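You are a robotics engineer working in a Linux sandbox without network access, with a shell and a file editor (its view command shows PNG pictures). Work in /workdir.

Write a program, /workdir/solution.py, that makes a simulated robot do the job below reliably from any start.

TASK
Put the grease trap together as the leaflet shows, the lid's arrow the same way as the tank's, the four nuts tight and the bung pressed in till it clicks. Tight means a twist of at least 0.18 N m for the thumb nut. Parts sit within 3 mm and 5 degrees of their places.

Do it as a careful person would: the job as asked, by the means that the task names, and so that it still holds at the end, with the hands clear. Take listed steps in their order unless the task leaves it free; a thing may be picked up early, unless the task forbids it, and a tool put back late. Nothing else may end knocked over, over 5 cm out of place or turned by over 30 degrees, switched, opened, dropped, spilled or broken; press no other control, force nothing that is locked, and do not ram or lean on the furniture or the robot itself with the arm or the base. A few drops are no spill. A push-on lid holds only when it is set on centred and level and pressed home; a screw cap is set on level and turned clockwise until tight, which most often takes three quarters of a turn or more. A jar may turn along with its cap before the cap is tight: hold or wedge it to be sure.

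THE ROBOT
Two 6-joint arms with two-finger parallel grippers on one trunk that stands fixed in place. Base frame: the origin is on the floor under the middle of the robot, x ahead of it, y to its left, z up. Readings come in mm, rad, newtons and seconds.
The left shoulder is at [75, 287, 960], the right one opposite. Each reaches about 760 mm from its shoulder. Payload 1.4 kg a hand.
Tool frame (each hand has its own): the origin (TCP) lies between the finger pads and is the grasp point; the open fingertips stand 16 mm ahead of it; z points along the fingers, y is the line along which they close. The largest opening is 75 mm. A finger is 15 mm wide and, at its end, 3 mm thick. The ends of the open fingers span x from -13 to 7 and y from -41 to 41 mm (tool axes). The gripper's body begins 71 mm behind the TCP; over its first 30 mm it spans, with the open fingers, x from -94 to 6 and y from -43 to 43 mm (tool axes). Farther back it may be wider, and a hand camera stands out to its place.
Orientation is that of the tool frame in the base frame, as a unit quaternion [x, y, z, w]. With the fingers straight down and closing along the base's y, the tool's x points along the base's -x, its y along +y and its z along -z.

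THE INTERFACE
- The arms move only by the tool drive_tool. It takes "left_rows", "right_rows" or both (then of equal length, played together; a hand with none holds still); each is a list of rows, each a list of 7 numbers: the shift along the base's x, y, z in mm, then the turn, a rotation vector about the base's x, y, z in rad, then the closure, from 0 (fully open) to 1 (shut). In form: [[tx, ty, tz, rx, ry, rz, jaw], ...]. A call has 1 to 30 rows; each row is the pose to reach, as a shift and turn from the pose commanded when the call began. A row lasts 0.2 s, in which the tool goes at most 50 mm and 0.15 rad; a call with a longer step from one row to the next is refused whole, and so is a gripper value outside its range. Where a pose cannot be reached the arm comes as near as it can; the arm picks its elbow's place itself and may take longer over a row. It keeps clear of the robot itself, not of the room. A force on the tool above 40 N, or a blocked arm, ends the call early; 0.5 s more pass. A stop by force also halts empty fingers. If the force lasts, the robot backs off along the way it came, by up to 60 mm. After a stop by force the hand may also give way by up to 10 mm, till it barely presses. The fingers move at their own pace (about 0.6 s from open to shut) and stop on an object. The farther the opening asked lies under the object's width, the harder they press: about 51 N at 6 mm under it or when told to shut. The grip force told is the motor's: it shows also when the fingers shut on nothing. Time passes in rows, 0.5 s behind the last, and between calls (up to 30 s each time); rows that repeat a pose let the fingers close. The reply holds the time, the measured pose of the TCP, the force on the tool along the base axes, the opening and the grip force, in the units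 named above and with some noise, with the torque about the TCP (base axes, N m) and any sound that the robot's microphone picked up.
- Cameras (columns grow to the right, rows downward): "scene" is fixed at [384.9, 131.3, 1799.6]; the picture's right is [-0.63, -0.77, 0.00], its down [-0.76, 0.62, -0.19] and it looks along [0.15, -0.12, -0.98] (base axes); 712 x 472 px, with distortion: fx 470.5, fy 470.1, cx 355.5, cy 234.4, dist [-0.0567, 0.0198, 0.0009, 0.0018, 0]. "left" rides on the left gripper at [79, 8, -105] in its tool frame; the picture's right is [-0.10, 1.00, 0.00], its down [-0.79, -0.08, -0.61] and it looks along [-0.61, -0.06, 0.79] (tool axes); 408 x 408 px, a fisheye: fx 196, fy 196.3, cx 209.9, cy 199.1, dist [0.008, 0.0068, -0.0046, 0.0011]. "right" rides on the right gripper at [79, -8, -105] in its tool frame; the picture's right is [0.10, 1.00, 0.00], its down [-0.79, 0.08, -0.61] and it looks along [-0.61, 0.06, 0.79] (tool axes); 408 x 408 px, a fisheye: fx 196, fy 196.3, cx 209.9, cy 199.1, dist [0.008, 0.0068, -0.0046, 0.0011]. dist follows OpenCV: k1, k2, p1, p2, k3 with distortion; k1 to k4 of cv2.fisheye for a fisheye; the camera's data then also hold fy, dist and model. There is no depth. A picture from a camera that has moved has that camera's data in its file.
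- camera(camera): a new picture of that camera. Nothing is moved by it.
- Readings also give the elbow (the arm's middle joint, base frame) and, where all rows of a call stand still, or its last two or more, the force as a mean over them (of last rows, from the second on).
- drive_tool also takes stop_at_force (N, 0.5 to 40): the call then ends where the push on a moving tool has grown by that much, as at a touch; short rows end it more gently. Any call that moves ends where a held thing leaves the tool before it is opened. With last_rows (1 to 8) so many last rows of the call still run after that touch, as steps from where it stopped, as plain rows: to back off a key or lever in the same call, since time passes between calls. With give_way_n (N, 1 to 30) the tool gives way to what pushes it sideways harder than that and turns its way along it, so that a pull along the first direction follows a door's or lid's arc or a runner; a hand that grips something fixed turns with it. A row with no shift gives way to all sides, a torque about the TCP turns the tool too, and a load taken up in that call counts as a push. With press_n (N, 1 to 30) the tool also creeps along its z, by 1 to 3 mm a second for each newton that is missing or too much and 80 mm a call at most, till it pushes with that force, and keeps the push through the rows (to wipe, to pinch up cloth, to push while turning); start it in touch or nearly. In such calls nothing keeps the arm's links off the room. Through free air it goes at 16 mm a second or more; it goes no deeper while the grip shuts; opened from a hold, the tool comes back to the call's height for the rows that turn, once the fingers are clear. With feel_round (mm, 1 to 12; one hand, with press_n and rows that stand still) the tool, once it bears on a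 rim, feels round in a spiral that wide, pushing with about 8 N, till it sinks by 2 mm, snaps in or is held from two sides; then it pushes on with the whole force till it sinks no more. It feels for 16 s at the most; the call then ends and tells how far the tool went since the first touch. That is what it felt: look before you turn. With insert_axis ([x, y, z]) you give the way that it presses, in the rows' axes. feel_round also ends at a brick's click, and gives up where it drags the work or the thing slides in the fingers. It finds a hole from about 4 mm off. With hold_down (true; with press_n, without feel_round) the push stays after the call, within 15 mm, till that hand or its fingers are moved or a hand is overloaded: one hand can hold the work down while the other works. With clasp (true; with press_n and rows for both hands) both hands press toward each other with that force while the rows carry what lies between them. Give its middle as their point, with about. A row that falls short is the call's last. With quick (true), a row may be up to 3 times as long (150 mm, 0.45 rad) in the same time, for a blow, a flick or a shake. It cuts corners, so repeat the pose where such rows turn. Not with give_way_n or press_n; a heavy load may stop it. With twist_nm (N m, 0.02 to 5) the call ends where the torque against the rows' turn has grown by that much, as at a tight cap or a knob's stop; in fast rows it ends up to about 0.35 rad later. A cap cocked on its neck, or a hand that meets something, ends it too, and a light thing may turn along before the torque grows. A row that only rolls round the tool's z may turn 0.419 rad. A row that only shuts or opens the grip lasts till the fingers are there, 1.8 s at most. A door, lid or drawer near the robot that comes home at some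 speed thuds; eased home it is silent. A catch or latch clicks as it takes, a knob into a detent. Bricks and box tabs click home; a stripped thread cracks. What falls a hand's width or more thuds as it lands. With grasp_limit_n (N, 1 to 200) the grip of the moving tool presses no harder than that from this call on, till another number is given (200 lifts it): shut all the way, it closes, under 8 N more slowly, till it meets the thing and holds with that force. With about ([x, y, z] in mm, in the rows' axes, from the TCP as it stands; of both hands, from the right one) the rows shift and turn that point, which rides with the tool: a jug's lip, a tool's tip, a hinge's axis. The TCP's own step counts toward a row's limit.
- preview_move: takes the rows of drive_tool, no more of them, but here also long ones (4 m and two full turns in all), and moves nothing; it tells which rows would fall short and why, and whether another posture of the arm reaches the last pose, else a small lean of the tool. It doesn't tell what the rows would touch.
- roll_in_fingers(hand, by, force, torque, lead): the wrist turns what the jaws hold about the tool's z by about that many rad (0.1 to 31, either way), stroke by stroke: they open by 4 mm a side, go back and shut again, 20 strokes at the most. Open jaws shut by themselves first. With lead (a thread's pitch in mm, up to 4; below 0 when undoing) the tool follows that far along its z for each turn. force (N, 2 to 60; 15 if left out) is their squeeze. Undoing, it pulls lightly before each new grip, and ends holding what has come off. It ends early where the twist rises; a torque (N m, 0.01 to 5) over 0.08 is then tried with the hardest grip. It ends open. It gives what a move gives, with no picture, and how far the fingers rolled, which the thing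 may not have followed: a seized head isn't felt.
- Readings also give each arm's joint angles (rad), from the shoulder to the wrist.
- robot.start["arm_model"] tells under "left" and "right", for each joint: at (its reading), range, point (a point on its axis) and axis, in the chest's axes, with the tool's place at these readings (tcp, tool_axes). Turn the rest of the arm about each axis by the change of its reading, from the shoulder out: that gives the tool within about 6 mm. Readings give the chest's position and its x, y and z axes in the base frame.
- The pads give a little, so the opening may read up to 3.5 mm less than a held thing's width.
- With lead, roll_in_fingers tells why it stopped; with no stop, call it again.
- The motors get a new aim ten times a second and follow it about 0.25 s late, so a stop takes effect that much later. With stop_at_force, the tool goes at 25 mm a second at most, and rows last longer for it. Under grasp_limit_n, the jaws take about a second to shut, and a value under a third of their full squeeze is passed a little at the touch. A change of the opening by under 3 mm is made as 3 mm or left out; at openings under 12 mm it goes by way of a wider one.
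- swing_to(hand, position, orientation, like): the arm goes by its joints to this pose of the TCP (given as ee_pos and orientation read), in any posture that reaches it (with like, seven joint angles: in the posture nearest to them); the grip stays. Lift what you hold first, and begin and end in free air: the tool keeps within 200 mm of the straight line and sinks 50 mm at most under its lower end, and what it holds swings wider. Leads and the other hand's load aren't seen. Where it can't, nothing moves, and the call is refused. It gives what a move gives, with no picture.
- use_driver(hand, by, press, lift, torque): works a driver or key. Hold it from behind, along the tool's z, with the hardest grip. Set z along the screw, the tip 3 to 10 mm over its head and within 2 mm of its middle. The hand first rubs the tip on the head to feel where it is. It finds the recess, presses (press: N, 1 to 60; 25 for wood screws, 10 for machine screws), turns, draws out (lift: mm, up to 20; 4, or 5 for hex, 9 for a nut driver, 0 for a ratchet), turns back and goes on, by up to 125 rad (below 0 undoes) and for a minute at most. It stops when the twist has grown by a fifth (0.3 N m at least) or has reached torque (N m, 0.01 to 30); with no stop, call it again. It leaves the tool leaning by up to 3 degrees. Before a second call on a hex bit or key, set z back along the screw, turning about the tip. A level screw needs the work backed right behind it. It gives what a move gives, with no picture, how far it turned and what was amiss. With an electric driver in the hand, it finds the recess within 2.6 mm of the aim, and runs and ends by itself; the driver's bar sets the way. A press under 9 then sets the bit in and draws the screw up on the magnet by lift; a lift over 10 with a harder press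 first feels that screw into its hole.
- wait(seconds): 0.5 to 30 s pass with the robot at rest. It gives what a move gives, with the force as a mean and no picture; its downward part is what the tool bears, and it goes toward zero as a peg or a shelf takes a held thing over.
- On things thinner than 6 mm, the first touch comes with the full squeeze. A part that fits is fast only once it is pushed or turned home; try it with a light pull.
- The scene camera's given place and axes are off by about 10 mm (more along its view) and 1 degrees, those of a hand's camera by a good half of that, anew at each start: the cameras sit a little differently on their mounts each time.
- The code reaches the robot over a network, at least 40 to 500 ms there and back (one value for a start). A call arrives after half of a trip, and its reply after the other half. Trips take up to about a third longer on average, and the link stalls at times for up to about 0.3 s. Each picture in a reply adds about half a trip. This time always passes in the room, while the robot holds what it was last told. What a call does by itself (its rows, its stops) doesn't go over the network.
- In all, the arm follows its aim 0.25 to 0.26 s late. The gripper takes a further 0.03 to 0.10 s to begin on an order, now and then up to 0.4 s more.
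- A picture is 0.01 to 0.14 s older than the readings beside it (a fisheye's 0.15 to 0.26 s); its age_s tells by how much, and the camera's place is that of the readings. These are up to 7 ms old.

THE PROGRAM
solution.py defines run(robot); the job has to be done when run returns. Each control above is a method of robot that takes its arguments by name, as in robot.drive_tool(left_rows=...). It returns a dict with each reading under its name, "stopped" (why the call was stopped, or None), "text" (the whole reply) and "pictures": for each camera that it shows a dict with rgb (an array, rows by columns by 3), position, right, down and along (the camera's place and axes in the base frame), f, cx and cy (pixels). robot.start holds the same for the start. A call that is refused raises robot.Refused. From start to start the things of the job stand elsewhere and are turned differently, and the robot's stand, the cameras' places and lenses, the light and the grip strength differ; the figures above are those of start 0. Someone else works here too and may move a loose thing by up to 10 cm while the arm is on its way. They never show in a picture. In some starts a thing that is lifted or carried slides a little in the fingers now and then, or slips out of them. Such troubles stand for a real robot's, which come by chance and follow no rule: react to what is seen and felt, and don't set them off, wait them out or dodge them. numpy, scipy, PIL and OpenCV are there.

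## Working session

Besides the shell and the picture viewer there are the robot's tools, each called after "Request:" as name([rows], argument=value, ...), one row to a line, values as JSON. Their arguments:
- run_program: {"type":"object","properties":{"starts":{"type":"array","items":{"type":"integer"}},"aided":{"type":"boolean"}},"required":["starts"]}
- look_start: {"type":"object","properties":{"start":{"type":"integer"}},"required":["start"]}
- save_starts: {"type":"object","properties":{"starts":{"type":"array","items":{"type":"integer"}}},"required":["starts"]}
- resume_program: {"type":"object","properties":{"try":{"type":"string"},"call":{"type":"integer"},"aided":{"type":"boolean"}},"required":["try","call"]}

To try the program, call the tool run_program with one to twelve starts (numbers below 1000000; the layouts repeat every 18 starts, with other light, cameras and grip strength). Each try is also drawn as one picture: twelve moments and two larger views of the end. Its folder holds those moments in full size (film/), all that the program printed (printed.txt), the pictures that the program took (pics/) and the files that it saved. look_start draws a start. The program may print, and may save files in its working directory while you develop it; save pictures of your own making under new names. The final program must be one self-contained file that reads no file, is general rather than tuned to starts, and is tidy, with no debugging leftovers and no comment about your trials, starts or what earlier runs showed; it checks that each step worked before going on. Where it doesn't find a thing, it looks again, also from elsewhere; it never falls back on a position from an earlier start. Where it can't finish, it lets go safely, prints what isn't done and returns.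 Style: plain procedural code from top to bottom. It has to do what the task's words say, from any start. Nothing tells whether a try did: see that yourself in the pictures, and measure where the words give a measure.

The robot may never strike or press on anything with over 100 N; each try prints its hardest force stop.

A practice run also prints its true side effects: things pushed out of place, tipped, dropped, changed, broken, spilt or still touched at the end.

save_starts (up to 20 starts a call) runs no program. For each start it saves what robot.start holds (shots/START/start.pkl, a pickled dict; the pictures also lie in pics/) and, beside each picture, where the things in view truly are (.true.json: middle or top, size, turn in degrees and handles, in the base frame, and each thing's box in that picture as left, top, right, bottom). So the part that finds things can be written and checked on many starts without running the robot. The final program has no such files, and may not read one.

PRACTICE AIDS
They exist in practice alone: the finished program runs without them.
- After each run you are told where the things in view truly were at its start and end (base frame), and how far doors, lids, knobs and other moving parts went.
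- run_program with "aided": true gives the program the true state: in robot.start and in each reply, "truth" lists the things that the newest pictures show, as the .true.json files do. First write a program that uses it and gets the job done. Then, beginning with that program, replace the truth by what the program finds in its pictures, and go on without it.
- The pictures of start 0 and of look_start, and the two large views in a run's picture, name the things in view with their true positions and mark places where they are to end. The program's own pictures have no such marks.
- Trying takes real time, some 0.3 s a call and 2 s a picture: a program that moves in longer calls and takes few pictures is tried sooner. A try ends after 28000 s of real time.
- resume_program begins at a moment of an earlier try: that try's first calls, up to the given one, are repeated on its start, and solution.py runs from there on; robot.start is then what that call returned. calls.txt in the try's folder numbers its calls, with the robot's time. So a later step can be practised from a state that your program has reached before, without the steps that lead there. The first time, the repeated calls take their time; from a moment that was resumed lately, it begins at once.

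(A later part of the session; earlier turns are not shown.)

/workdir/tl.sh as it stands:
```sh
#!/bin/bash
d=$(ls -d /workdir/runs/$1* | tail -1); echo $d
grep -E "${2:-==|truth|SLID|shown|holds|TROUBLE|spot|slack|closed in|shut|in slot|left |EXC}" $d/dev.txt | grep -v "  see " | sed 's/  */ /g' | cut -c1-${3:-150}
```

Request:
run_program(starts=[195,196,197,198,199,200,201,202,203,204,205,206], aided=true)

```text
start 195: the program ran to its end; ended at 1278 s after 823 calls; force stops 0; side effects: none; picture: runs/074_start195/film.png
truly, at the start (base frame, mm): grease trap tank middle [451.0, 365.0, 818.0], turned -46.0 degrees; perforated screen middle [670.0, 173.0, 797.0], turned -46.0 degrees; arched baffle middle [601.0, 245.0, 798.0], turned -46.0 degrees; low weir middle [636.0, 209.0, 788.0], turned -46.0 degrees; crumb strainer middle [517.0, 129.0, 798.0], turned 44.0 degrees; outlet pipe middle [594.0, 50.0, 792.0], turned -46.0 degrees; trap lid middle [239.0, 524.0, 768.0], turned 44.0 degrees; thumb nut middle [259.0, 352.0, 761.0], turned -46.0 degrees; thumb nut middle [300.0, 309.0, 761.0], turned -46.0 degrees; thumb nut middle [342.0, 266.0, 761.0], turned -46.0 degrees; thumb nut middle [384.0, 223.0, 761.0], turned -46.0 degrees; inspection bung middle [426.0, 180.0, 765.0], turned -46.0 degrees; white parts board middle [421.0, 336.0, 754.0], turned -46.0 degrees; tart middle [200.0, 741.0, 754.0], turned -168.0 degrees
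truly, at the end (base frame, mm): grease trap tank middle [451.0, 365.0, 818.0], turned -46.0 degrees; trap lid middle [451.0, 366.0, 881.0], turned -46.0 degrees; thumb nut middle [322.0, 391.0, 880.0], turned -19.0 degrees; thumb nut middle [472.0, 236.0, 880.0], turned -77.0 degrees; thumb nut middle [429.0, 494.0, 880.0], turned -27.0 degrees; thumb nut middle [579.0, 339.0, 880.0], turned -83.0 degrees; inspection bung middle [506.0, 309.0, 877.0], turned 59.0 degrees; white parts board middle [421.0, 336.0, 754.0], turned -46.0 degrees; tart middle [200.0, 741.0, 754.0], turned -168.0 degrees
nut 3: tightened with 0.33 N m
nut 4: tightened with 0.44 N m
nut 2: tightened with 0.47 N m
nut 1: tightened with 0.47 N m
The grease trap is put together.

start 196: the program ran to its end; ended at 1469 s after 842 calls; force stops 0; side effects: none; picture: runs/074_start196/film.png
truly, at the start (base frame, mm): grease trap tank middle [489.0, 391.0, 818.0], turned -48.0 degrees; perforated screen middle [702.0, 193.0, 797.0], turned -48.0 degrees; arched baffle middle [635.0, 267.0, 798.0], turned -48.0 degrees; low weir middle [668.0, 230.0, 788.0], turned -48.0 degrees; crumb strainer middle [547.0, 154.0, 798.0], turned 42.0 degrees; outlet pipe middle [621.0, 72.0, 792.0], turned -48.0 degrees; trap lid middle [281.0, 556.0, 768.0], turned 42.0 degrees; thumb nut middle [296.0, 385.0, 761.0], turned -48.0 degrees; thumb nut middle [336.0, 340.0, 761.0], turned -48.0 degrees; thumb nut middle [377.0, 296.0, 761.0], turned -48.0 degrees; thumb nut middle [417.0, 252.0, 761.0], turned -48.0 degrees; inspection bung middle [458.0, 207.0, 765.0], turned -48.0 degrees; white parts board middle [458.0, 363.0, 754.0], turned -48.0 degrees
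truly, at the end (base frame, mm): grease trap tank middle [489.0, 392.0, 818.0], turned -48.0 degrees; trap lid middle [489.0, 392.0, 881.0], turned -48.0 degrees; thumb nut middle [506.0, 262.0, 880.0], turned -53.0 degrees; thumb nut middle [361.0, 422.0, 880.0], turned -23.0 degrees; thumb nut middle [471.0, 521.0, 880.0], turned -24.0 degrees; thumb nut middle [616.0, 361.0, 880.0], turned -84.0 degrees; inspection bung middle [542.0, 333.0, 877.0], turned -18.0 degrees; white parts board middle [458.0, 363.0, 754.0], turned -48.0 degrees; grease trap leaflet middle [620.0, 603.0, 873.0], turned -43.0 degrees
screen: the screen does not enter its slot
screen: the screen had shifted in the fingers
nut 3: tightened with 0.53 N m
nut 4: tightened with 0.52 N m
nut 1: tightened with 0.54 N m
nut 2: tightened with 0.49 N m
The grease trap is put together.

start 197: the program ran to its end; ended at 1354 s after 819 calls; force stops 0; side effects: none; picture: runs/074_start197/film.png
truly, at the start (base frame, mm): grease trap tank middle [450.0, 365.0, 818.0], turned -42.0 degrees; perforated screen middle [682.0, 190.0, 797.0], turned -42.0 degrees; arched baffle middle [608.0, 256.0, 798.0], turned -42.0 degrees; low weir middle [645.0, 223.0, 788.0], turned -42.0 degrees; crumb strainer middle [533.0, 134.0, 798.0], turned 48.0 degrees; outlet pipe middle [615.0, 61.0, 792.0], turned -42.0 degrees; trap lid middle [226.0, 507.0, 768.0], turned 48.0 degrees; thumb nut middle [259.0, 338.0, 761.0], turned -42.0 degrees; thumb nut middle [303.0, 298.0, 761.0], turned -42.0 degrees; thumb nut middle [348.0, 258.0, 761.0], turned -42.0 degrees; thumb nut middle [393.0, 218.0, 761.0], turned -42.0 degrees; inspection bung middle [438.0, 178.0, 765.0], turned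 -42.0 degrees; white parts board middle [422.0, 333.0, 754.0], turned -42.0 degrees
truly, at the end (base frame, mm): grease trap tank middle [449.0, 365.0, 818.0], turned -42.0 degrees; trap lid middle [448.0, 365.0, 881.0], turned -42.0 degrees; thumb nut middle [579.0, 348.0, 880.0], turned -8.0 degrees; thumb nut middle [480.0, 238.0, 880.0], turned -110.0 degrees; thumb nut middle [319.0, 382.0, 880.0], turned 30.0 degrees; inspection bung middle [508.0, 311.0, 877.0], turned 93.0 degrees; white parts board middle [422.0, 333.0, 754.0], turned -42.0 degrees; tart middle [200.0, 741.0, 754.0], turned -168.0 degrees
far left nut: the nut 4 has moved
nut 3: tightened with 0.36 N m
nut 1: tightened with 0.30 N m
nut 2: tightened with 0.34 N m
near left nut: the nut 4 stood too near the tank
near left nut: the nut does not get tight
nut 4: tightened with 0.32 N m
The grease trap is put together.

start 198: the program ran to its end; ended at 1445 s after 933 calls; force stops 0; side effects: none; picture: runs/074_start198/film.png
truly, at the start (base frame, mm): grease trap tank middle [565.0, -80.0, 818.0], turned -93.0 degrees; perforated screen middle [576.0, -371.0, 797.0], turned -93.0 degrees; arched baffle middle [580.0, -271.0, 798.0], turned -93.0 degrees; low weir middle [578.0, -321.0, 788.0], turned -93.0 degrees; crumb strainer middle [438.0, -290.0, 798.0], turned -3.0 degrees; outlet pipe middle [433.0, -400.0, 792.0], turned -93.0 degrees; trap lid middle [534.0, 183.0, 768.0], turned -3.0 degrees; thumb nut middle [423.0, 51.0, 761.0], turned -93.0 degrees; thumb nut middle [421.0, -9.0, 761.0], turned -93.0 degrees; thumb nut middle [418.0, -69.0, 761.0], turned -93.0 degrees; thumb nut middle [415.0, -129.0, 761.0], turned -93.0 degrees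; inspection bung middle [413.0, -189.0, 765.0], turned -93.0 degrees; white parts board middle [523.0, -78.0, 754.0], turned -93.0 degrees
truly, at the end (base frame, mm): grease trap tank middle [560.0, -62.0, 818.0], turned -91.0 degrees; trap lid middle [560.0, -62.0, 881.0], turned -91.0 degrees; thumb nut middle [488.0, 48.0, 880.0], turned -83.0 degrees; thumb nut middle [483.0, -168.0, 880.0], turned 141.0 degrees; thumb nut middle [631.0, -171.0, 880.0], turned -138.0 degrees; thumb nut middle [636.0, 45.0, 880.0], turned 152.0 degrees; inspection bung middle [559.0, -142.0, 877.0], turned -90.0 degrees
lid: the lid does not come down on the tank
nut 4: tightened with 0.54 N m
nut 3: tightened with 0.60 N m
nut 2: tightened with 0.77 N m
nut 1: tightened with 0.63 N m
The grease trap is put together.

start 199: the program ran to its end; ended at 1649 s after 883 calls; force stops 0; side effects: none; picture: runs/074_start199/film.png
truly, at the start (base frame, mm): grease trap tank middle [463.0, 373.0, 818.0], turned -46.0 degrees; perforated screen middle [682.0, 182.0, 797.0], turned -46.0 degrees; arched baffle middle [613.0, 254.0, 798.0], turned -46.0 degrees; low weir middle [648.0, 218.0, 788.0], turned -46.0 degrees; crumb strainer middle [529.0, 137.0, 798.0], turned 44.0 degrees; outlet pipe middle [606.0, 59.0, 792.0], turned -46.0 degrees; trap lid middle [250.0, 531.0, 768.0], turned 44.0 degrees; thumb nut middle [270.0, 360.0, 761.0], turned -46.0 degrees; thumb nut middle [312.0, 317.0, 761.0], turned -46.0 degrees; thumb nut middle [354.0, 274.0, 761.0], turned -46.0 degrees; thumb nut middle [396.0, 231.0, 761.0], turned -46.0 degrees; inspection bung middle [438.0, 188.0, 765.0], turned -46.0 degrees; white parts board middle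 [433.0, 344.0, 754.0], turned -46.0 degrees
truly, at the end (base frame, mm): grease trap tank middle [462.0, 373.0, 818.0], turned -46.0 degrees; trap lid middle [463.0, 373.0, 881.0], turned -46.0 degrees; thumb nut middle [334.0, 399.0, 880.0], turned -38.0 degrees; thumb nut middle [485.0, 244.0, 880.0], turned -113.0 degrees; thumb nut middle [591.0, 347.0, 880.0], turned -61.0 degrees; thumb nut middle [440.0, 502.0, 880.0], turned -79.0 degrees; inspection bung middle [519.0, 316.0, 877.0], turned -90.0 degrees; white parts board middle [433.0, 344.0, 754.0], turned -46.0 degrees; tart middle [200.0, 741.0, 754.0], turned -168.0 degrees; grease trap leaflet middle [604.0, 667.0, 873.0], turned -30.0 degrees
centring the strainer: the strainer stands aside of its place
centring the strainer: the strainer stands aside of its place
centring the strainer: the strainer stands aside of its place
nut 4: tightened with 0.38 N m
nut 3: tightened with 0.47 N m
nut 2: tightened with 0.51 N m
nut 1: tightened with 0.55 N m
The grease trap is put together.

start 200: the program ran to its end; ended at 1312 s after 910 calls; force stops 0; side effects: none; picture: runs/074_start200/film.png
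truly, at the start (base frame, mm): grease trap tank middle [470.0, 382.0, 818.0], turned -41.0 degrees; perforated screen middle [703.0, 208.0, 797.0], turned -41.0 degrees; arched baffle middle [628.0, 275.0, 798.0], turned -41.0 degrees; low weir middle [666.0, 241.0, 788.0], turned -41.0 degrees; crumb strainer middle [554.0, 152.0, 798.0], turned 49.0 degrees; outlet pipe middle [637.0, 79.0, 792.0], turned -41.0 degrees; trap lid middle [246.0, 524.0, 768.0], turned 49.0 degrees; thumb nut middle [279.0, 354.0, 761.0], turned -41.0 degrees; thumb nut middle [324.0, 315.0, 761.0], turned -41.0 degrees; thumb nut middle [369.0, 275.0, 761.0], turned -41.0 degrees; thumb nut middle [414.0, 235.0, 761.0], turned -41.0 degrees; inspection bung middle [459.0, 196.0, 765.0], turned -41.0 degrees; white parts board middle [442.0, 351.0, 754.0], turned -41.0 degrees; grease trap leaflet middle [545.0, 650.0, 873.0], turned -48.0 degrees; tart middle [200.0, 741.0, 754.0], turned -168.0 degrees
truly, at the end (base frame, mm): grease trap tank middle [470.0, 382.0, 818.0], turned -41.0 degrees; trap lid middle [470.0, 382.0, 881.0], turned -41.0 degrees; thumb nut middle [340.0, 398.0, 880.0], turned -33.0 degrees; thumb nut middle [502.0, 255.0, 880.0], turned -61.0 degrees; thumb nut middle [437.0, 509.0, 880.0], turned -18.0 degrees; thumb nut middle [599.0, 366.0, 880.0], turned -81.0 degrees; inspection bung middle [531.0, 330.0, 877.0], turned -11.0 degrees; white parts board middle [442.0, 351.0, 754.0], turned -41.0 degrees; grease trap leaflet middle [545.0, 650.0, 873.0], turned -48.0 degrees; tart middle [200.0, 741.0, 754.0], turned -168.0 degrees
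nut 3: tightened with 0.41 N m
nut 4: tightened with 0.56 N m
nut 2: tightened with 0.48 N m
nut 1: tightened with 0.54 N m
The grease trap is put together.

start 201: the program ran to its end; ended at 1524 s after 780 calls; force stops 0; side effects: none; picture: runs/074_start201/film.png
truly, at the start (base frame, mm): grease trap tank middle [480.0, 370.0, 818.0], turned -51.0 degrees; perforated screen middle [682.0, 161.0, 797.0], turned -51.0 degrees; arched baffle middle [619.0, 238.0, 798.0], turned -51.0 degrees; low weir middle [651.0, 200.0, 788.0], turned -51.0 degrees; crumb strainer middle [526.0, 129.0, 798.0], turned 39.0 degrees; outlet pipe middle [596.0, 44.0, 792.0], turned -51.0 degrees; trap lid middle [281.0, 545.0, 768.0], turned 39.0 degrees; thumb nut middle [287.0, 373.0, 761.0], turned -51.0 degrees; thumb nut middle [325.0, 327.0, 761.0], turned -51.0 degrees; thumb nut middle [363.0, 280.0, 761.0], turned -51.0 degrees; thumb nut middle [401.0, 234.0, 761.0], turned -51.0 degrees; inspection bung middle [439.0, 188.0, 765.0], turned -51.0 degrees; white parts board middle [447.0, 343.0, 754.0], turned -51.0 degrees; tart middle [200.0, 741.0, 754.0], turned -168.0 degrees; grease trap leaflet middle [600.0, 668.0, 873.0], turned -37.0 degrees
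truly, at the end (base frame, mm): grease trap tank middle [479.0, 370.0, 818.0], turned -51.0 degrees; trap lid middle [479.0, 371.0, 881.0], turned -51.0 degrees; thumb nut middle [353.0, 406.0, 880.0], turned -22.0 degrees; thumb nut middle [490.0, 239.0, 880.0], turned 28.0 degrees; thumb nut middle [605.0, 333.0, 880.0], turned -123.0 degrees; thumb nut middle [468.0, 500.0, 880.0], turned -18.0 degrees; inspection bung middle [530.0, 309.0, 877.0], turned -21.0 degrees; white parts board middle [447.0, 343.0, 754.0], turned -51.0 degrees; tart middle [200.0, 741.0, 754.0], turned -168.0 degrees; grease trap leaflet middle [600.0, 668.0, 873.0], turned -37.0 degrees
nut 4: tightened with 0.51 N m
nut 3: tightened with 0.36 N m
nut 2: tightened with 0.41 N m
nut 1: tightened with 0.43 N m
The grease trap is put together.

start 202: the program ran to its end; ended at 1206 s after 706 calls; force stops 0; side effects: none; picture: runs/074_start202/film.png
truly, at the start (base frame, mm): grease trap tank middle [446.0, 362.0, 818.0], turned -46.0 degrees; perforated screen middle [665.0, 171.0, 797.0], turned -46.0 degrees; arched baffle middle [595.0, 243.0, 798.0], turned -46.0 degrees; low weir middle [630.0, 207.0, 788.0], turned -46.0 degrees; crumb strainer middle [511.0, 127.0, 798.0], turned 44.0 degrees; outlet pipe middle [588.0, 48.0, 792.0], turned -46.0 degrees; trap lid middle [233.0, 521.0, 768.0], turned 44.0 degrees; thumb nut middle [253.0, 350.0, 761.0], turned -46.0 degrees; thumb nut middle [295.0, 307.0, 761.0], turned -46.0 degrees; thumb nut middle [337.0, 264.0, 761.0], turned -46.0 degrees; thumb nut middle [378.0, 221.0, 761.0], turned -46.0 degrees; inspection bung middle [420.0, 177.0, 765.0], turned -46.0 degrees; white parts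 board middle [415.0, 333.0, 754.0], turned -46.0 degrees
truly, at the end (base frame, mm): grease trap tank middle [445.0, 362.0, 818.0], turned -46.0 degrees; low weir middle [484.0, 323.0, 806.0], turned -46.0 degrees; outlet pipe middle [503.0, 302.0, 810.0], turned -61.0 degrees; trap lid middle [445.0, 363.0, 881.0], turned -46.0 degrees; thumb nut middle [219.0, 404.0, 761.0], turned -43.0 degrees; thumb nut middle [467.0, 233.0, 880.0], turned -63.0 degrees; thumb nut middle [574.0, 336.0, 880.0], turned -42.0 degrees; thumb nut middle [424.0, 492.0, 880.0], turned -13.0 degrees; inspection bung middle [420.0, 177.0, 765.0], turned -46.0 degrees; white parts board middle [415.0, 333.0, 754.0], turned -46.0 degrees; tart middle [200.0, 741.0, 754.0], turned -168.0 degrees; tart middle [260.0, 801.0, 754.0], turned -54.0 degrees; tart middle [142.0, 800.0, 754.0], turned 135.0 degrees; baking tray middle [231.0, 830.0, 744.0], turned 135.0 degrees; tart middle [201.0, 859.0, 754.0], turned -111.0 degrees
nut 4: tightened with 0.41 N m
nut 3: tightened with 0.30 N m
nut 2: tightened with 0.46 N m
near left nut: the nut 1 has moved
near left nut: the nut 1 has moved
near left nut: the nut 1 stood too near the tank
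near left nut: the nut 1 stood too near the tank
near left nut: the nut 1 stood too near the tank
near left nut: the nut 1 stood too near the tank
near left nut: the fingers do not get round the nut 1
EXC SystemExit()

start 203: the program ran to its end; ended at 1609 s after 992 calls; force stops 0; side effects: none; picture: runs/074_start203/film.png
truly, at the start (base frame, mm): grease trap tank middle [561.0, -44.0, 818.0], turned -90.0 degrees; perforated screen middle [585.0, -334.0, 797.0], turned -90.0 degrees; arched baffle middle [585.0, -234.0, 798.0], turned -90.0 degrees; low weir middle [585.0, -284.0, 788.0], turned -90.0 degrees; crumb strainer middle [444.0, -259.0, 798.0], turned 0.0 degrees; outlet pipe middle [444.0, -369.0, 792.0], turned -90.0 degrees; trap lid middle [519.0, 218.0, 768.0], turned 0.0 degrees; thumb nut middle [414.0, 81.0, 761.0], turned -90.0 degrees; thumb nut middle [414.0, 21.0, 761.0], turned -90.0 degrees; thumb nut middle [414.0, -39.0, 761.0], turned -90.0 degrees; thumb nut middle [414.0, -99.0, 761.0], turned -90.0 degrees; inspection bung middle [414.0, -159.0, 765.0], turned -90.0 degrees; white parts board middle [519.0, -44.0, 754.0], turned -90.0 degrees
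truly, at the end (base frame, mm): grease trap tank middle [562.0, -40.0, 818.0], turned -88.0 degrees; trap lid middle [562.0, -41.0, 881.0], turned -88.0 degrees; thumb nut middle [485.0, 66.0, 880.0], turned -149.0 degrees; thumb nut middle [638.0, -146.0, 880.0], turned -123.0 degrees; thumb nut middle [490.0, -150.0, 880.0], turned -147.0 degrees; thumb nut middle [633.0, 70.0, 880.0], turned 177.0 degrees; inspection bung middle [565.0, -121.0, 877.0], turned -88.0 degrees
nut 4: tightened with 0.41 N m
nut 2: tightened with 0.51 N m
nut 3: tightened with 0.41 N m
nut 1: tightened with 0.59 N m
The grease trap is put together.

start 204: the program ran to its end; ended at 1534 s after 1008 calls; force stops 0; side effects: none; picture: runs/074_start204/film.png
truly, at the start (base frame, mm): grease trap tank middle [584.0, -67.0, 818.0], turned -95.0 degrees; perforated screen middle [583.0, -358.0, 797.0], turned -95.0 degrees; arched baffle middle [592.0, -258.0, 798.0], turned -95.0 degrees; low weir middle [588.0, -308.0, 788.0], turned -95.0 degrees; crumb strainer middle [449.0, -271.0, 798.0], turned -5.0 degrees; outlet pipe middle [440.0, -381.0, 792.0], turned -95.0 degrees; trap lid middle [564.0, 198.0, 768.0], turned -5.0 degrees; thumb nut middle [448.0, 70.0, 761.0], turned -95.0 degrees; thumb nut middle [443.0, 10.0, 761.0], turned -95.0 degrees; thumb nut middle [438.0, -50.0, 761.0], turned -95.0 degrees; thumb nut middle [433.0, -109.0, 761.0], turned -95.0 degrees; inspection bung middle [428.0, -169.0, 765.0], turned -95.0 degrees; white parts board middle [542.0, -63.0, 754.0], turned -95.0 degrees
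truly, at the end (base frame, mm): grease trap tank middle [580.0, -45.0, 818.0], turned -94.0 degrees; trap lid middle [581.0, -46.0, 881.0], turned -94.0 degrees; thumb nut middle [514.0, 68.0, 880.0], turned -151.0 degrees; thumb nut middle [498.0, -147.0, 880.0], turned 165.0 degrees; thumb nut middle [646.0, -158.0, 880.0], turned -143.0 degrees; thumb nut middle [662.0, 57.0, 880.0], turned 159.0 degrees; inspection bung middle [575.0, -126.0, 877.0], turned -79.0 degrees
nut 4: tightened with 0.58 N m
nut 3: tightened with 0.35 N m
nut 2: tightened with 0.45 N m
nut 1: tightened with 0.43 N m
The grease trap is put together.

start 205: the program ran to its end; ended at 1252 s after 811 calls; force stops 0; side effects: none; picture: runs/074_start205/film.png
truly, at the start (base frame, mm): grease trap tank middle [451.0, 395.0, 818.0], turned -43.0 degrees; perforated screen middle [679.0, 215.0, 797.0], turned -43.0 degrees; arched baffle middle [606.0, 283.0, 798.0], turned -43.0 degrees; low weir middle [643.0, 249.0, 788.0], turned -43.0 degrees; crumb strainer middle [528.0, 163.0, 798.0], turned 47.0 degrees; outlet pipe middle [609.0, 88.0, 792.0], turned -43.0 degrees; trap lid middle [230.0, 543.0, 768.0], turned 47.0 degrees; thumb nut middle [259.0, 372.0, 761.0], turned -43.0 degrees; thumb nut middle [303.0, 332.0, 761.0], turned -43.0 degrees; thumb nut middle [347.0, 291.0, 761.0], turned -43.0 degrees; thumb nut middle [391.0, 250.0, 761.0], turned -43.0 degrees; inspection bung middle [435.0, 209.0, 765.0], turned -43.0 degrees; white parts board middle [422.0, 364.0, 754.0], turned -43.0 degrees
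truly, at the end (base frame, mm): grease trap tank middle [450.0, 395.0, 818.0], turned -43.0 degrees; trap lid middle [451.0, 395.0, 881.0], turned -43.0 degrees; thumb nut middle [321.0, 414.0, 880.0], turned -26.0 degrees; thumb nut middle [479.0, 267.0, 880.0], turned -35.0 degrees; thumb nut middle [422.0, 523.0, 880.0], turned 5.0 degrees; thumb nut middle [580.0, 376.0, 880.0], turned -72.0 degrees; inspection bung middle [510.0, 341.0, 877.0], turned 84.0 degrees; white parts board middle [422.0, 364.0, 754.0], turned -43.0 degrees; tart middle [200.0, 741.0, 754.0], turned -168.0 degrees; grease trap leaflet middle [651.0, 618.0, 873.0], turned -32.0 degrees
nut 3: tightened with 0.51 N m
nut 4: tightened with 0.35 N m
nut 2: tightened with 0.48 N m
nut 1: tightened with 0.47 N m
The grease trap is put together.

start 206: the program ran to its end; ended at 372 s after 232 calls; force stops 0; side effects: gt screen is still touched; picture: runs/074_start206/film.png
truly, at the start (base frame, mm): grease trap tank middle [491.0, 412.0, 818.0], turned -50.0 degrees; perforated screen middle [698.0, 207.0, 797.0], turned -50.0 degrees; arched baffle middle [633.0, 283.0, 798.0], turned -50.0 degrees; low weir middle [665.0, 245.0, 788.0], turned -50.0 degrees; crumb strainer middle [542.0, 173.0, 798.0], turned 40.0 degrees; outlet pipe middle [613.0, 89.0, 792.0], turned -50.0 degrees; trap lid middle [289.0, 584.0, 768.0], turned 40.0 degrees; thumb nut middle [298.0, 412.0, 761.0], turned -50.0 degrees; thumb nut middle [337.0, 366.0, 761.0], turned -50.0 degrees; thumb nut middle [376.0, 321.0, 761.0], turned -50.0 degrees; thumb nut middle [415.0, 275.0, 761.0], turned -50.0 degrees; inspection bung middle [454.0, 229.0, 765.0], turned -50.0 degrees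; white parts board middle [459.0, 385.0, 754.0], turned -50.0 degrees; tart middle [200.0, 741.0, 754.0], turned -168.0 degrees
truly, at the end (base frame, mm): grease trap tank middle [492.0, 413.0, 818.0], turned -49.0 degrees; perforated screen middle [513.0, 231.0, 824.0], turned -49.0 degrees; arched baffle middle [633.0, 283.0, 798.0], turned -50.0 degrees; low weir middle [665.0, 245.0, 788.0], turned -50.0 degrees; crumb strainer middle [547.0, 172.0, 798.0], turned 39.0 degrees; outlet pipe middle [613.0, 89.0, 792.0], turned -50.0 degrees; trap lid middle [289.0, 584.0, 768.0], turned 40.0 degrees; thumb nut middle [298.0, 412.0, 761.0], turned -50.0 degrees; thumb nut middle [337.0, 366.0, 761.0], turned -50.0 degrees; thumb nut middle [415.0, 275.0, 761.0], turned -50.0 degrees; inspection bung middle [454.0, 229.0, 765.0], turned -50.0 degrees; white parts board middle [459.0, 385.0, 754.0], turned -50.0 degrees; grease trap leaflet middle [641.0, 686.0, 873.0], turned -45.0 degrees
screen: the screen was not where it was thought to be
screen: the fingers do not get round the tank
screen: the screen does not enter its slot
screen: the fingers do not get round the tank
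screen: the screen does not enter its slot
screen: the screen does not enter its slot
screen: the fingers do not get round the tank
EXC SystemExit()
```

```bash
cd /workdir && ./tl.sh 074_start206 "==|truth|SLID|shown|holds|TROUBLE|spot|slack|closed in|shut|in slot|left |EXC|plan|lifted" | head -70
```

```text
/workdir/runs/074_start206
[0] == done finding the kit t=0 real=14
[0] == done bringing the tank within reach t=0 real=14
[0] plan screen -1.92 left lean 0.0 [ 0. -42. 75.] 60.00 take reach/room 22 7.40 short 20 leave reach/room [72, 121] -0.70
[4] plan screen -4.63 left lean 0.0 [ 0. -42. 75.] 72.00 take reach/room 27 5.90 short 24 leave reach/room [72, 98] -0.90
[10] TROUBLE screen the screen was not where it was thought to be
[10] == trouble screen t=27 real=74
[12] plan screen -7.36 left lean 0.0 [ 0. -42. 75.] 72.00 take reach/room 14 5.90 short 24 leave reach/room [82, 110] -0.90
[20] truth screen [290.1 26.8 0. ] yaw 0.00 tilt 0 | belief [288.9 25.4 -0.9] yaw 0.7 tilt 3.0
[34] closed in [ 2.6 -2.1 -2.4 -0.3 0.1 0.4]
[34] == round screen t=56 real=112
[35] shut F [-1. 0.8 0.2] T [ -4. -5. -48.] open 2.80 grip 49.90 lag [ -8.8 -12.6 5.5 -3.3 1.9 0.8]
[36] lifted 0.00 13.59 [11.3 -0.9 1.4 0.8 1.3 1.5] F [ 2.4 -0.8 -2.8] T [ -9. -4. -24.] open 2.40 grip 49.70 lag [ -0.1 -31.6 -5.1 1.5 18.4 3.4]
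[37] lifted 1.50 15.35 [8.9 0.8 3.7 0.7 1.1 1.1] F [11.5 -5.2 -5. ] T [ -1. 2. -36.] open 2.40 grip 49.70 lag [ 1.8 -35.3 4.2 -24.6 44.1 16. ]
[38] lifted 3.00 47.04 [-19.3 -3.4 -0.7 -0.3 -2.5 -2.6] F [-4.6 1.9 -2.4] T [ -6. 6. -10.] open 2.40 grip 49.50 lag [ 4.8 -23.1 -9.6 0.3 14. 8.2]
[38] truth screen [290.1 26.8 0. ] yaw 0.00 tilt 0 | belief [297.4 33.9 46.8] yaw 1.7 tilt 3.4
[38] == took screen t=61 real=116
[46] truth screen [-12.9 -38.8 141. ] yaw -43.00 tilt 1 | belief [ -6.3 -45.5 141.7] yaw -43.6 tilt 2.2
[46] shown 120 0.69 7.95
[46] SLID [ 0. -52.4 -20.3 -32. 0.1 0.1]
[46] truth screen [-12.9 -38.8 141. ] yaw -43.00 tilt 1 | belief [-25.8 -67. 115.4] yaw -43.5 tilt 33.6
[47] holds 32.11 [ -0.2 -43.7 83.1] -6.81 -264.92
[47] spot [154. 35. 0.] 5.66
[50] truth screen [155.6 47. 80. ] yaw 2.00 tilt 1 | belief [164.4 18.4 53.6] yaw -0.5 tilt 32.7
[52] truth screen [143.1 52.3 63. ] yaw 2.00 tilt 2 | belief [152.8 23.2 35.4] yaw 0.2 tilt 32.7
[54] truth screen [143.6 54.4 64. ] yaw 2.00 tilt 1 | belief [153.8 24.6 36.9] yaw 0.4 tilt 32.2
[56] truth screen [142.3 52.9 47. ] yaw 2.00 tilt 1 | belief [152.2 23.1 19.7] yaw 0.4 tilt 32.5
[57] slack [-17.6 6.9 -10.3 -0.2 2.5 2.5] 19.94 F [ 3.3 -1.1 -2.3] T [-4. 2. -3.] open 2.80 grip 5.50 lag [ 4.6 -20.1 10.7 -18.7 17.8 3.1]
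[58] slack [ 2.6 2.4 -7.5 0.1 1.3 2. ] -0.17 F [-0.1 0. 3.6] T [-5. 7. -9.] open 2.80 grip 5.50 lag [-0.2 15.8 6.6 -2.3 -2.9 -3.3]
[74] closed in [ 0.2 -7.4 -4.1 0.5 -0.4 -0.2]
[75] shut F [-0.7 -2.5 0. ] T [ 3. -18. 9.] open 2.40 grip 50.60 lag [-21.1 3.9 1.4 29.8 8.2 -17.5]
[76] lifted 0.00 24.65 [ 0.8 0.5 1. -0.3 0.3 0.5] F [ 0.5 0.3 -3.6] T [-5. -4. 1.] open 2.40 grip 49.50 lag [ 3.9 -21. -2.6 -3.1 -3.9 -5.1]
[76] TROUBLE screen the fingers do not get round the tank
[76] == trouble screen t=115 real=184
[85] truth screen [-16.4 -39.8 160. ] yaw -46.00 tilt 2 | belief [ -3.5 -40.3 160.2] yaw -46.1 tilt 0.7
[85] shown 120 0.68 11.34
[85] SLID [-0. 4.5 -9.7 -3.9 -0. 0.3]
[85] truth screen [-16.4 -39.8 160. ] yaw -46.00 tilt 2 | belief [ 1.7 -34.8 150.3] yaw -45.8 tilt 4.2
[86] holds 16.57 [ -0.1 -56.2 82.2] -6.76 -11.24
[89] truth screen [-38.4 -23.9 151. ] yaw 1.00 tilt 14 | belief [-30. -4.6 144. ] yaw -0.2 tilt 9.4
[91] truth screen [-44.8 -23.8 134. ] yaw 1.00 tilt 14 | belief [-36.1 -4.7 127.4] yaw 0.3 tilt 9.6
[93] truth screen [-44.2 -21.6 138. ] yaw 1.00 tilt 15 | belief [-35.6 -3.3 130.8] yaw 0.3 tilt 10.4
[99] truth screen [-36.3 -7.4 115. ] yaw 1.00 tilt 9 | belief [-27.2 10.7 107.1] yaw 0.4 tilt 5.2
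[99] in slot [ 10.7 -45.8 84.9 9.5 73.9 93.8] F [3.5 1.6 0.8] T [ 21. -16. 0.] open 2.40 grip 50.10 lag [ -3.4 13.1 20.7 74.8 -14.2 7.5]
[99] TROUBLE screen the screen does not enter its slot
[99] == trouble screen t=156 real=224
[108] truth screen [-20.6 -40.1 175. ] yaw -45.00 tilt 5 | belief [ -2.1 -34.2 165.6] yaw -44.9 tilt 1.1
[108] shown 119 0.63 7.35
[108] SLID [-0.1 17.8 -8.7 1.1 -0. 0.2]
[108] truth screen [-20.6 -40.1 175. ] yaw -45.00 tilt 5 | belief [ 9.5 -21.9 156.9] yaw -44.7 tilt 1.7
[109] holds 34.80 [ -0.2 -72. 92.4] -6.77 -1.60
[109] spot [160. 66. 0.] -3.27
[112] truth screen [154.1 -9.2 56. ] yaw 1.00 tilt 2 | belief [162.5 21.4 35.8] yaw -0.3 tilt 3.8
[114] truth screen [151.6 -4.5 35. ] yaw 1.00 tilt 1 | belief [159.5 25.6 15. ] yaw 0.4 tilt 3.5
[116] truth screen [153.6 -3.6 37. ] yaw 1.00 tilt 0 | belief [161.4 26.8 16.1] yaw 0.5 tilt 3.1
[118] truth screen [153. -4.4 21. ] yaw 1.00 tilt 1 | belief [161.4 26.3 0.6] yaw 0.4 tilt 3.2
[119] slack [-0.4 5.7 -4.5 -0.4 1.2 1.8] 1.79 F [0. 1.5 2.9] T [ 1. 13. -7.] open 2.80 grip 5.50 lag [ 4.2 13.7 5.3 6.5 -1.4 11.2]
[135] closed in [-7.2 -1.3 1.1 0.2 -1.6 -0.4]
[136] shut F [-2.4 -0.3 7. ] T [12. 31. 5.] open 2.40 grip 50.70 lag [ -2.4 42.1 7.2 49.3 -34.6 33.4]
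[137] lifted 0.00 26.17 [-0.5 0.4 1.5 -0.3 -0.1 0. ] F [ 1.7 0.9 -4.4] T [ 0. -6. 2.] open 2.10 grip 49.40 lag [ 2.5 -18.7 -6.6 10.7 -2.5 2.6]
[137] TROUBLE screen the fingers do not get round the tank
[137] == trouble screen t=207 real=285
[146] truth screen [-36.6 -64.9 160. ] yaw -46.00 tilt 1 | belief [ -0.8 -42.6 160.6] yaw -45.9 tilt 0.6
[146] shown 122 0.62 9.45
[146] shown off [0. 0. 0. 0. 0. 0.]
[146] truth screen [-36.6 -64.9 160. ] yaw -46.00 tilt 1 | belief [ -0.8 -42.6 160.6] yaw -45.9 tilt 0.6
[147] holds 7.48 [ 0. -38.4 81.7] -6.77 -6.21
[150] truth screen [-42.4 -42.7 140. ] yaw 0.00 tilt 10 | belief [-34.1 -3.8 146.4] yaw -0.2 tilt 9.6
[152] truth screen [-44.4 -43.5 121. ] yaw 0.00 tilt 10 | belief [-36.5 -4.8 127.7] yaw 0.2 tilt 9.8
[157] truth screen [-43.2 -40.6 124. ] yaw 0.00 tilt 11 | belief [-34.3 -2. 131.7] yaw -0.2 tilt 10.9
```

```bash
cd /workdir && ./tl.sh 074_start196 "==|truth|SLID|shown|holds|TROUBLE|spot|slack|closed in|shut|in slot|left |EXC|plan|lifted" | head -48
```

```text
/workdir/runs/074_start196
[0] == done finding the kit t=0 real=9
[0] == done bringing the tank within reach t=0 real=9
[0] plan screen -5.22 left lean 0.0 [ 0. -42. 75.] 72.00 take reach/room 32 5.90 short 24 leave reach/room [46, 81] -0.90
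[4] plan screen -5.30 left lean 0.0 [ 0. -42. 75.] 72.00 take reach/room 25 6.00 short 24 leave reach/room [49, 85] -0.90
[9] truth screen [289.7 25.8 0. ] yaw 0.00 tilt 0 | belief [293.1 24. -0.1] yaw -1.8 tilt 0.1
[18] closed in [ 1.5 0.4 -0.1 0. -0.2 0.2]
[18] == round screen t=34 real=75
[19] shut F [-0.2 -2.6 -0.8] T [-16. 8. 54.] open 2.60 grip 60.00 lag [-3.3 4. -0.7 5.4 -9.4 3.1]
[20] lifted 0.00 1.85 [22.3 1.4 7.1 -0.1 0.9 -0.8] F [ 5.2 -3.4 -8. ] T [-17. -2. 59.] open 2.60 grip 59.60 lag [ 2.5 -47.5 -22.1 31.8 5.9 -30.1]
[21] lifted 1.50 16.33 [ 8.6 0.5 3.4 -0.4 0.5 -0.2] F [ 0.1 0.5 -3.6] T [-13. 8. -3.] open 2.30 grip 59.60 lag [ 6.1 -44.2 -5.1 -22.4 22.4 -27.1]
[22] lifted 3.00 43.04 [-15.8 -3.9 -0.2 -0.3 -2. -3. ] F [-1. 1.6 -1.1] T [-9. -2. -5.] open 2.30 grip 60.00 lag [ 3.5 -25.1 8.1 -14.2 11.9 -16. ]
[22] truth screen [289.7 25.8 0. ] yaw 0.00 tilt 0 | belief [296.3 30.7 42. ] yaw -0.4 tilt 3.7
[22] == took screen t=41 real=81
[30] truth screen [ -2.7 -43.3 158. ] yaw -49.00 tilt 1 | belief [ -1. -41.4 159. ] yaw -49.2 tilt 0.9
[30] shown 130 0.75 22.77
[30] SLID [-0.1 -0.7 10.6 0. -0.2 0.4]
[30] truth screen [ -2.7 -43.3 158. ] yaw -49.00 tilt 1 | belief [ -1.8 -41.4 169.6] yaw -48.8 tilt 1.0
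[31] holds 11.99 [ 0.1 -41.8 63.1] -7.20 -13.46
[34] truth screen [-35.2 -3.3 140. ] yaw -1.00 tilt 10 | belief [-34.7 -3.9 151.6] yaw -0.2 tilt 9.8
[36] truth screen [-35.9 -4. 114. ] yaw -1.00 tilt 10 | belief [-36. -5.2 126.1] yaw 0.0 tilt 9.6
[41] truth screen [-34.6 -2.5 117. ] yaw -1.00 tilt 10 | belief [-35. -3.5 128.4] yaw -0.1 tilt 10.1
[47] truth screen [-32.6 -0.3 102. ] yaw -1.00 tilt 5 | belief [-33.6 2.2 106.6] yaw 0.5 tilt 4.3
[47] in slot [ 2.4 -54.3 84.3 1.2 65.4 93.2] F [-12.7 -7.5 12.1] T [ 32. 17. -32.] open 2.30 grip 60.00 lag [-27.4 52.4 10.8 49.3 -62.4 52.2]
[47] TROUBLE screen the screen does not enter its slot
[47] == trouble screen t=90 real=137
[56] truth screen [ -3. -37.7 153. ] yaw -49.00 tilt 1 | belief [ -2.5 -36.3 165.1] yaw -48.8 tilt 0.5
[56] shown 128 0.69 10.19
[56] shown off [-0.1 0.1 3.7 -0.4 -0.2 0.4]
[56] truth screen [ -3. -37.7 153. ] yaw -49.00 tilt 1 | belief [ -2.5 -35.8 168.8] yaw -48.3 tilt 0.4
[57] holds 16.15 [ 0.1 -42.3 59. ] -7.19 -23.78
[57] spot [154. 35. -0.] 5.60
[60] truth screen [154.2 -9.6 19. ] yaw -2.00 tilt 1 | belief [153.6 -8.5 34.7] yaw -0.2 tilt 0.7
[62] truth screen [154.8 -7.5 0. ] yaw -1.00 tilt 1 | belief [153.9 -6.1 16.1] yaw 0.3 tilt 0.4
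[64] truth screen [160.1 -1.5 1. ] yaw -1.00 tilt 2 | belief [158.7 -1.3 16.7] yaw 0.9 tilt 2.4
[65] slack [ 1. -1. 0.4 -0. -0. -0.3] -1.03 F [ 0.6 -0.8 -0.2] T [ 4. -8. 8.] open 2.90 grip 5.30 lag [ -5.3 -6.6 -0.6 31. -23.7 2.3]
[69] closed in [ 1.2 0. 0. -0.4 0.1 -0. ]
[69] truth screen [160.1 -1.5 0. ] yaw 0.00 tilt 0 | belief [159.8 -0.3 0.1] yaw 0.0 tilt 0.1
[70] shut F [-0.5 0.4 0.6] T [-9. -3. 0.] open 2.30 grip 60.20 lag [ -1.3 1.4 -0.9 -3.9 8.8 -11.8]
[71] lifted 0.00 25.69 [-0.1 -0.5 1.2 -0.1 0.1 0.1] F [ 1.7 0.8 -3.4] T [-6. -1. -2.] open 2.30 grip 60.30 lag [ 1.5 -17. -4.4 1.9 -5. -2.8]
[71] TROUBLE screen the screen had shifted in the fingers
[71] == trouble screen t=133 real=184
[80] truth screen [ -2.7 -43.3 157. ] yaw -49.00 tilt 1 | belief [ -2.1 -41.6 157.7] yaw -49.3 tilt 0.9
[80] shown 129 0.76 24.06
[80] shown off [-0.2 -1. -0.6 -0.1 -0.2 0.6]
[80] truth screen [ -2.7 -43.3 157. ] yaw -49.00 tilt 1 | belief [ -3.2 -41.7 157.1] yaw -48.7 tilt 1.1
[81] holds 1.06 [ 0.1 -41.6 74.2] -7.19 -10.54
[84] truth screen [-32.4 -3.1 150. ] yaw -1.00 tilt 10 | belief [-33.3 -1.8 150.5] yaw -0.5 tilt 9.8
```

```bash
cd /workdir && sed 's/  */ /g' runs/074_start206/dev.txt | awk -F'[][]' '$2<=46' | cut -c1-130 | grep -v "closing in\|lifted\|plan" | head -120
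```

```text
[0] see left left True [-6.3 -5.5 -2.9 0.6 -0.2 -0.6]
[0] see right right True [ 0.1 -0.2 2.6 -0.1 -0.1 0.1]
[0] see scene board True [ 3.7 2.8 -3.7 -0.4 -0.9 -2.2]
[0] == done finding the kit t=0 real=14
[0] far 0 476.83
[0] == done bringing the tank within reach t=0 real=14
[2] see left board True 934 0.84 [ 12. 5.2 -23.4 -4. 0.4 -0.3]
[2] see left board True 110 0.83 [ 0.5 -0.1 -0.6 0.1 -0.2 -0.1]
[2] see left board True 110 0.84 [ 0.9 0.3 -0.8 0.2 -0.1 -0.1]
[2] see left tank True 335 0.86 [-1.4 0.6 0.2 -0.3 0.1 0.1]
[2] see left strainer True 79 0.81 [ 0.7 1.1 -0.4 -0.1 0.2 0.4]
[2] see left pipe True 19 0.75 [ 0.7 1.7 0.2 -0. 0. 0. ]
[2] see left lid True 162 0.88 [0.4 1.9 0.6 0.1 0.1 0.2]
[2] see left bung True 20 0.88 [ 0.1 0.4 -0. 0. 0. 0. ]
[2] see left screen True 43 0.80 [-0.3 1.4 0.1 -0. -0. 0. ]
[2] see left baffle True 29 0.90 [-0.1 0.4 -0. -0. -0. -0.1]
[2] see left weir True 21 0.90 [-0.8 0.9 -0. -0. 0. -0.2]
[2] see left nut 1 True 21 0.89 [-1.2 1.3 -0.1 0. -0. -0. ]
[2] see left nut 2 True 21 0.89 [-0.6 1.3 -0.1 0. -0. -0. ]
[2] see left nut 3 True 21 0.88 [-0.3 1.4 -0.1 0. -0. -0. ]
[2] see left nut 4 True 21 0.80 [ 0.1 1. -0. 0. -0. 0. ]
[2] see left left False 134 0.46 [0. 0. 0. 0. 0. 0.]
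[2] see left tank True 336 0.85 [-0.1 -0.1 0.1 -0. 0. 0. ]
[4] see left board True 701 0.82 [15.6 -3.8 12. 0.3 -0.2 -0.2]
[4] see left board True 66 0.89 [-0.1 0.5 -0.3 0.1 0.1 0.1]
[4] see left board True 66 0.89 [ 0. 0. -0. -0. 0. 0.]
[4] see left tank True 310 0.85 [ 0.2 -0.2 0.3 -0.1 0. -0. ]
[4] see left strainer True 90 0.76 [ 0.6 0. -0.3 0.1 0.3 0.3]
[4] see left pipe True 15 0.77 [ 0.2 -0.2 0.1 0. 0. -0. ]
[4] see left lid None [0. 0. 0. 0. 0. 0.]
[4] see left bung True 26 0.81 [-0.2 -0.6 -0. 0. -0. -0. ]
[4] see left screen True 62 0.71 [-0.2 -0.2 0.1 -0. -0. 0.4]
[4] see left baffle True 33 0.91 [-0.2 0.5 0. -0. -0. 0.4]
[4] see left weir True 28 0.90 [ 0.2 0.1 -0.1 -0.1 0. 0.2]
[4] see left nut 1 None [0. 0. 0. 0. 0. 0.]
[4] see left nut 2 None [0. 0. 0. 0. 0. 0.]
[4] see left nut 3 True 29 0.88 [ 0.2 -1.2 0.1 -0. 0. 0. ]
[4] see left nut 4 True 29 0.88 [ 0.1 -0.8 0. -0. -0. 0. ]
[4] see left left False 134 0.50 [0. 0. 0. 0. 0. 0.]
[4] see left tank True 310 0.85 [-0.2 -0.1 0.1 -0.1 -0. -0. ]
[6] see left board False 426 0.50 [0. 0. 0. 0. 0. 0.]
[6] see left board False 422 0.51 [0. 0. 0. 0. 0. 0.]
[6] see left board False 46 0.47 [0. 0. 0. 0. 0. 0.]
[6] see left tank False 15 0.66 [0. 0. 0. 0. 0. 0.]
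[6] see left screen True 115 0.55 [-8.9 4.3 2.5 0.4 2.4 -1. ]
[8] see left board False 74 0.52 [0. 0. 0. 0. 0. 0.]
[8] see left board False 82 0.50 [0. 0. 0. 0. 0. 0.]
[8] see left board False 45 0.50 [0. 0. 0. 0. 0. 0.]
[8] see left tank None [0. 0. 0. 0. 0. 0.]
[8] see left screen False 157 0.53 [0. 0. 0. 0. 0. 0.]
[10] see left board True 369 0.77 [-10.3 15.1 4.9 0.4 1.3 0.1]
[10] see left board True 48 0.84 [-0. -0.3 -0.1 -0.1 0. -0. ]
[10] see left tank True 37 0.83 [-0. 0.9 1.3 -0.1 0. -0.1]
[10] see left screen True 88 0.81 [-0.5 0. 0. -0.1 -0.4 0.5]
[10] TROUBLE screen the screen was not where it was thought to be
[10] == trouble screen t=27 real=74
[14] see left board False 429 0.46 [0. 0. 0. 0. 0. 0.]
[14] see left board False 425 0.50 [0. 0. 0. 0. 0. 0.]
[14] see left board False 47 0.56 [0. 0. 0. 0. 0. 0.]
[14] see left tank False 14 0.59 [0. 0. 0. 0. 0. 0.]
[14] see left screen True 64 0.70 [-17.1 5.7 -3.7 0.1 -1.4 2.1]
[16] see left board False 237 0.55 [0. 0. 0. 0. 0. 0.]
[16] see left board True 242 0.63 [-8.9 2.3 8. 0. 2. -0.5]
[16] see left board False 47 0.60 [0. 0. 0. 0. 0. 0.]
[16] see left tank None [0. 0. 0. 0. 0. 0.]
[16] see left screen True 81 0.84 [-2.1 1.7 0.9 -0. 0.3 0.1]
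[20] truth screen [290.1 26.8 0. ] yaw 0.00 tilt 0 | belief [288.9 25.4 -0.9] yaw 0.7 tilt 3.0
[22] see left board False 311 0.44 [0. 0. 0. 0. 0. 0.]
[22] see left board False 307 0.56 [0. 0. 0. 0. 0. 0.]
[22] see left board False 58 0.67 [0. 0. 0. 0. 0. 0.]
[22] see left tank None [0. 0. 0. 0. 0. 0.]
[22] see left screen True 88 0.82 [-8.2 6.4 0.1 0.1 1. 0.7]
[25] see left board False 287 0.57 [0. 0. 0. 0. 0. 0.]
[25] see left board False 289 0.57 [0. 0. 0. 0. 0. 0.]
[25] see left board True 56 0.76 [ 5. 2.9 1.1 0.2 -1.6 0.3]
[25] see left tank None [0. 0. 0. 0. 0. 0.]
[25] see left screen False 116 0.49 [0. 0. 0. 0. 0. 0.]
[30] see left board False 287 0.49 [0. 0. 0. 0. 0. 0.]
[30] see left board False 282 0.59 [0. 0. 0. 0. 0. 0.]
[30] see left board True 61 0.73 [-2.2 -0.3 -0.2 0.3 -0.1 0.6]
[30] see left tank None [0. 0. 0. 0. 0. 0.]
[30] see left screen True 91 0.75 [-5. -0.9 0.5 -0.2 0.6 0.4]
[34] closed in [ 2.6 -2.1 -2.4 -0.3 0.1 0.4]
[34] == round screen t=56 real=112
[35] shut F [-1. 0.8 0.2] T [ -4. -5. -48.] open 2.80 grip 49.90 lag [ -8.8 -12.6 5.5 -3.3 1.9 0.8]
[38] truth screen [290.1 26.8 0. ] yaw 0.00 tilt 0 | belief [297.4 33.9 46.8] yaw 1.7 tilt 3.4
[38] == took screen t=61 real=116
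[41] see left board True 517 0.79 [-0. 13.8 18.5 2.4 0.2 -0.7]
[41] see left board True 15 0.88 [-0.1 -0.5 -0.2 -0.1 0.1 -0.2]
[41] see left tank True 389 0.81 [-1. 0.3 1.4 -0.4 0.4 -0.7]
[43] see right board True 759 0.84 [-16.2 9. 24. 2.3 2. -0.8]
[43] see right board True 164 0.88 [-0.2 -0.6 0.2 -0.1 -0. 0. ]
[43] see right board True 164 0.88 [-0.2 -0.2 0.1 -0. -0. -0. ]
[43] see right tank True 187 0.89 [ 2.4 0.7 -0.2 0.2 0.2 0.3]
[43] see right strainer True 107 0.80 [-2.2 0.2 0.4 -0.1 -0. -0.2]
[43] see right pipe True 43 0.87 [ 0.8 0.3 0.4 -0.1 -0. -0. ]
[43] see right lid True 113 0.82 [ 0.5 0.1 0.5 0. -0. -0.1]
[43] see right bung True 22 0.84 [ 0. 0. -0. 0. 0. -0.]
[43] see right baffle True 25 0.87 [ 0.7 0.1 -0.1 -0. 0. -0.2]
[43] see right weir True 21 0.91 [ 0.8 0.1 -0.1 -0. 0. -0.1]
[43] see right nut 1 True 19 0.88 [-0.3 -0. 0.1 -0. -0. -0. ]
[43] see right nut 2 True 20 0.89 [-0.3 -0.2 0.1 -0. -0. -0. ]
[43] see right nut 3 True 21 0.84 [-0.1 -0. -0. 0. -0. 0. ]
[43] see right nut 4 True 22 0.89 [-0.2 0.2 0.1 -0. -0. -0. ]
[43] see right right True 123 0.89 [-0.2 0. 0.1 -0. -0.1 0. ]
[43] see right tank True 186 0.89 [ 0.3 -0. 0. 0.1 0. 0.1]
[45] see right board True 810 0.85 [ 0.8 -1.2 -1. -0. -0.2 -0. ]
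[45] see right board True 128 0.88 [ 0.5 -0.4 -0.1 -0. -0.1 -0.1]
[45] see right board True 130 0.88 [ 0. -0.1 -0. -0. -0. -0. ]
[45] see right tank True 226 0.87 [-0.4 0.2 0.2 0.1 -0. 0.1]
[45] see right strainer True 101 0.83 [-0.9 0.2 -0.2 -0.1 -0. -0.1]
[45] see right pipe True 39 0.87 [ 0.3 -0.2 0.2 -0. -0. -0. ]
[45] see right lid True 122 0.84 [ 0.4 -0.1 0.2 0. -0.1 -0.1]
[45] see right bung True 24 0.87 [-0.1 0. 0. 0. 0. 0. ]
[45] see right baffle True 24 0.89 [ 0.1 0.1 0.1 0. 0. -0.2]
[45] see right weir True 20 0.90 [ 0.3 -0. -0. -0. -0. 0. ]
[45] see right nut 1 True 21 0.87 [-0.3 -0.1 0.1 -0. 0. -0. ]
[45] see right nut 2 True 21 0.90 [-0.1 -0.1 0. -0. -0. -0. ]
[45] see right nut 3 True 24 0.88 [-0.2 0. 0.1 -0. -0. -0. ]
[45] see right nut 4 True 25 0.89 [-0. 0.1 0. -0. 0. 0. ]
```

```bash
cd /workdir && cat show.py; python3 show.py 074_start206 2 4 6 45 cols=2 s=2 >/dev/null; cp v/a.png v/b.png; python3 show.py 074_start196 29 55 raw=1 s=4 crop=120,110,180,160 >/dev/null
```

```text
"""show.py run n1 n2 ... [crop=x,y,w,h] [s=2] [raw=1]"""
from lib import *
import sys
L=logof(sys.argv[1]);ns=[int(a) for a in sys.argv[2:] if '=' not in a];o=dict(a.split('=') for a in sys.argv[2:] if '=' in a)
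crop=eval(o['crop']) if 'crop' in o else None;s=int(o.get('s',1 if crop is None else 3));ims=[];lab=[]
for p in L['pics']:
    if p['n'] in ns or not ns:
        pic=restore(p);ims.append(draw(pic,[] if 'raw' in o else [(f['uv'],f['matches']) for f in p['fits'] if 'uv' in f],s,crop=crop));lab.append(p['n'])
sheet(ims,int(o.get('cols',min(len(ims),max(1,1700//ims[0].shape[1])))),labels=lab)
```

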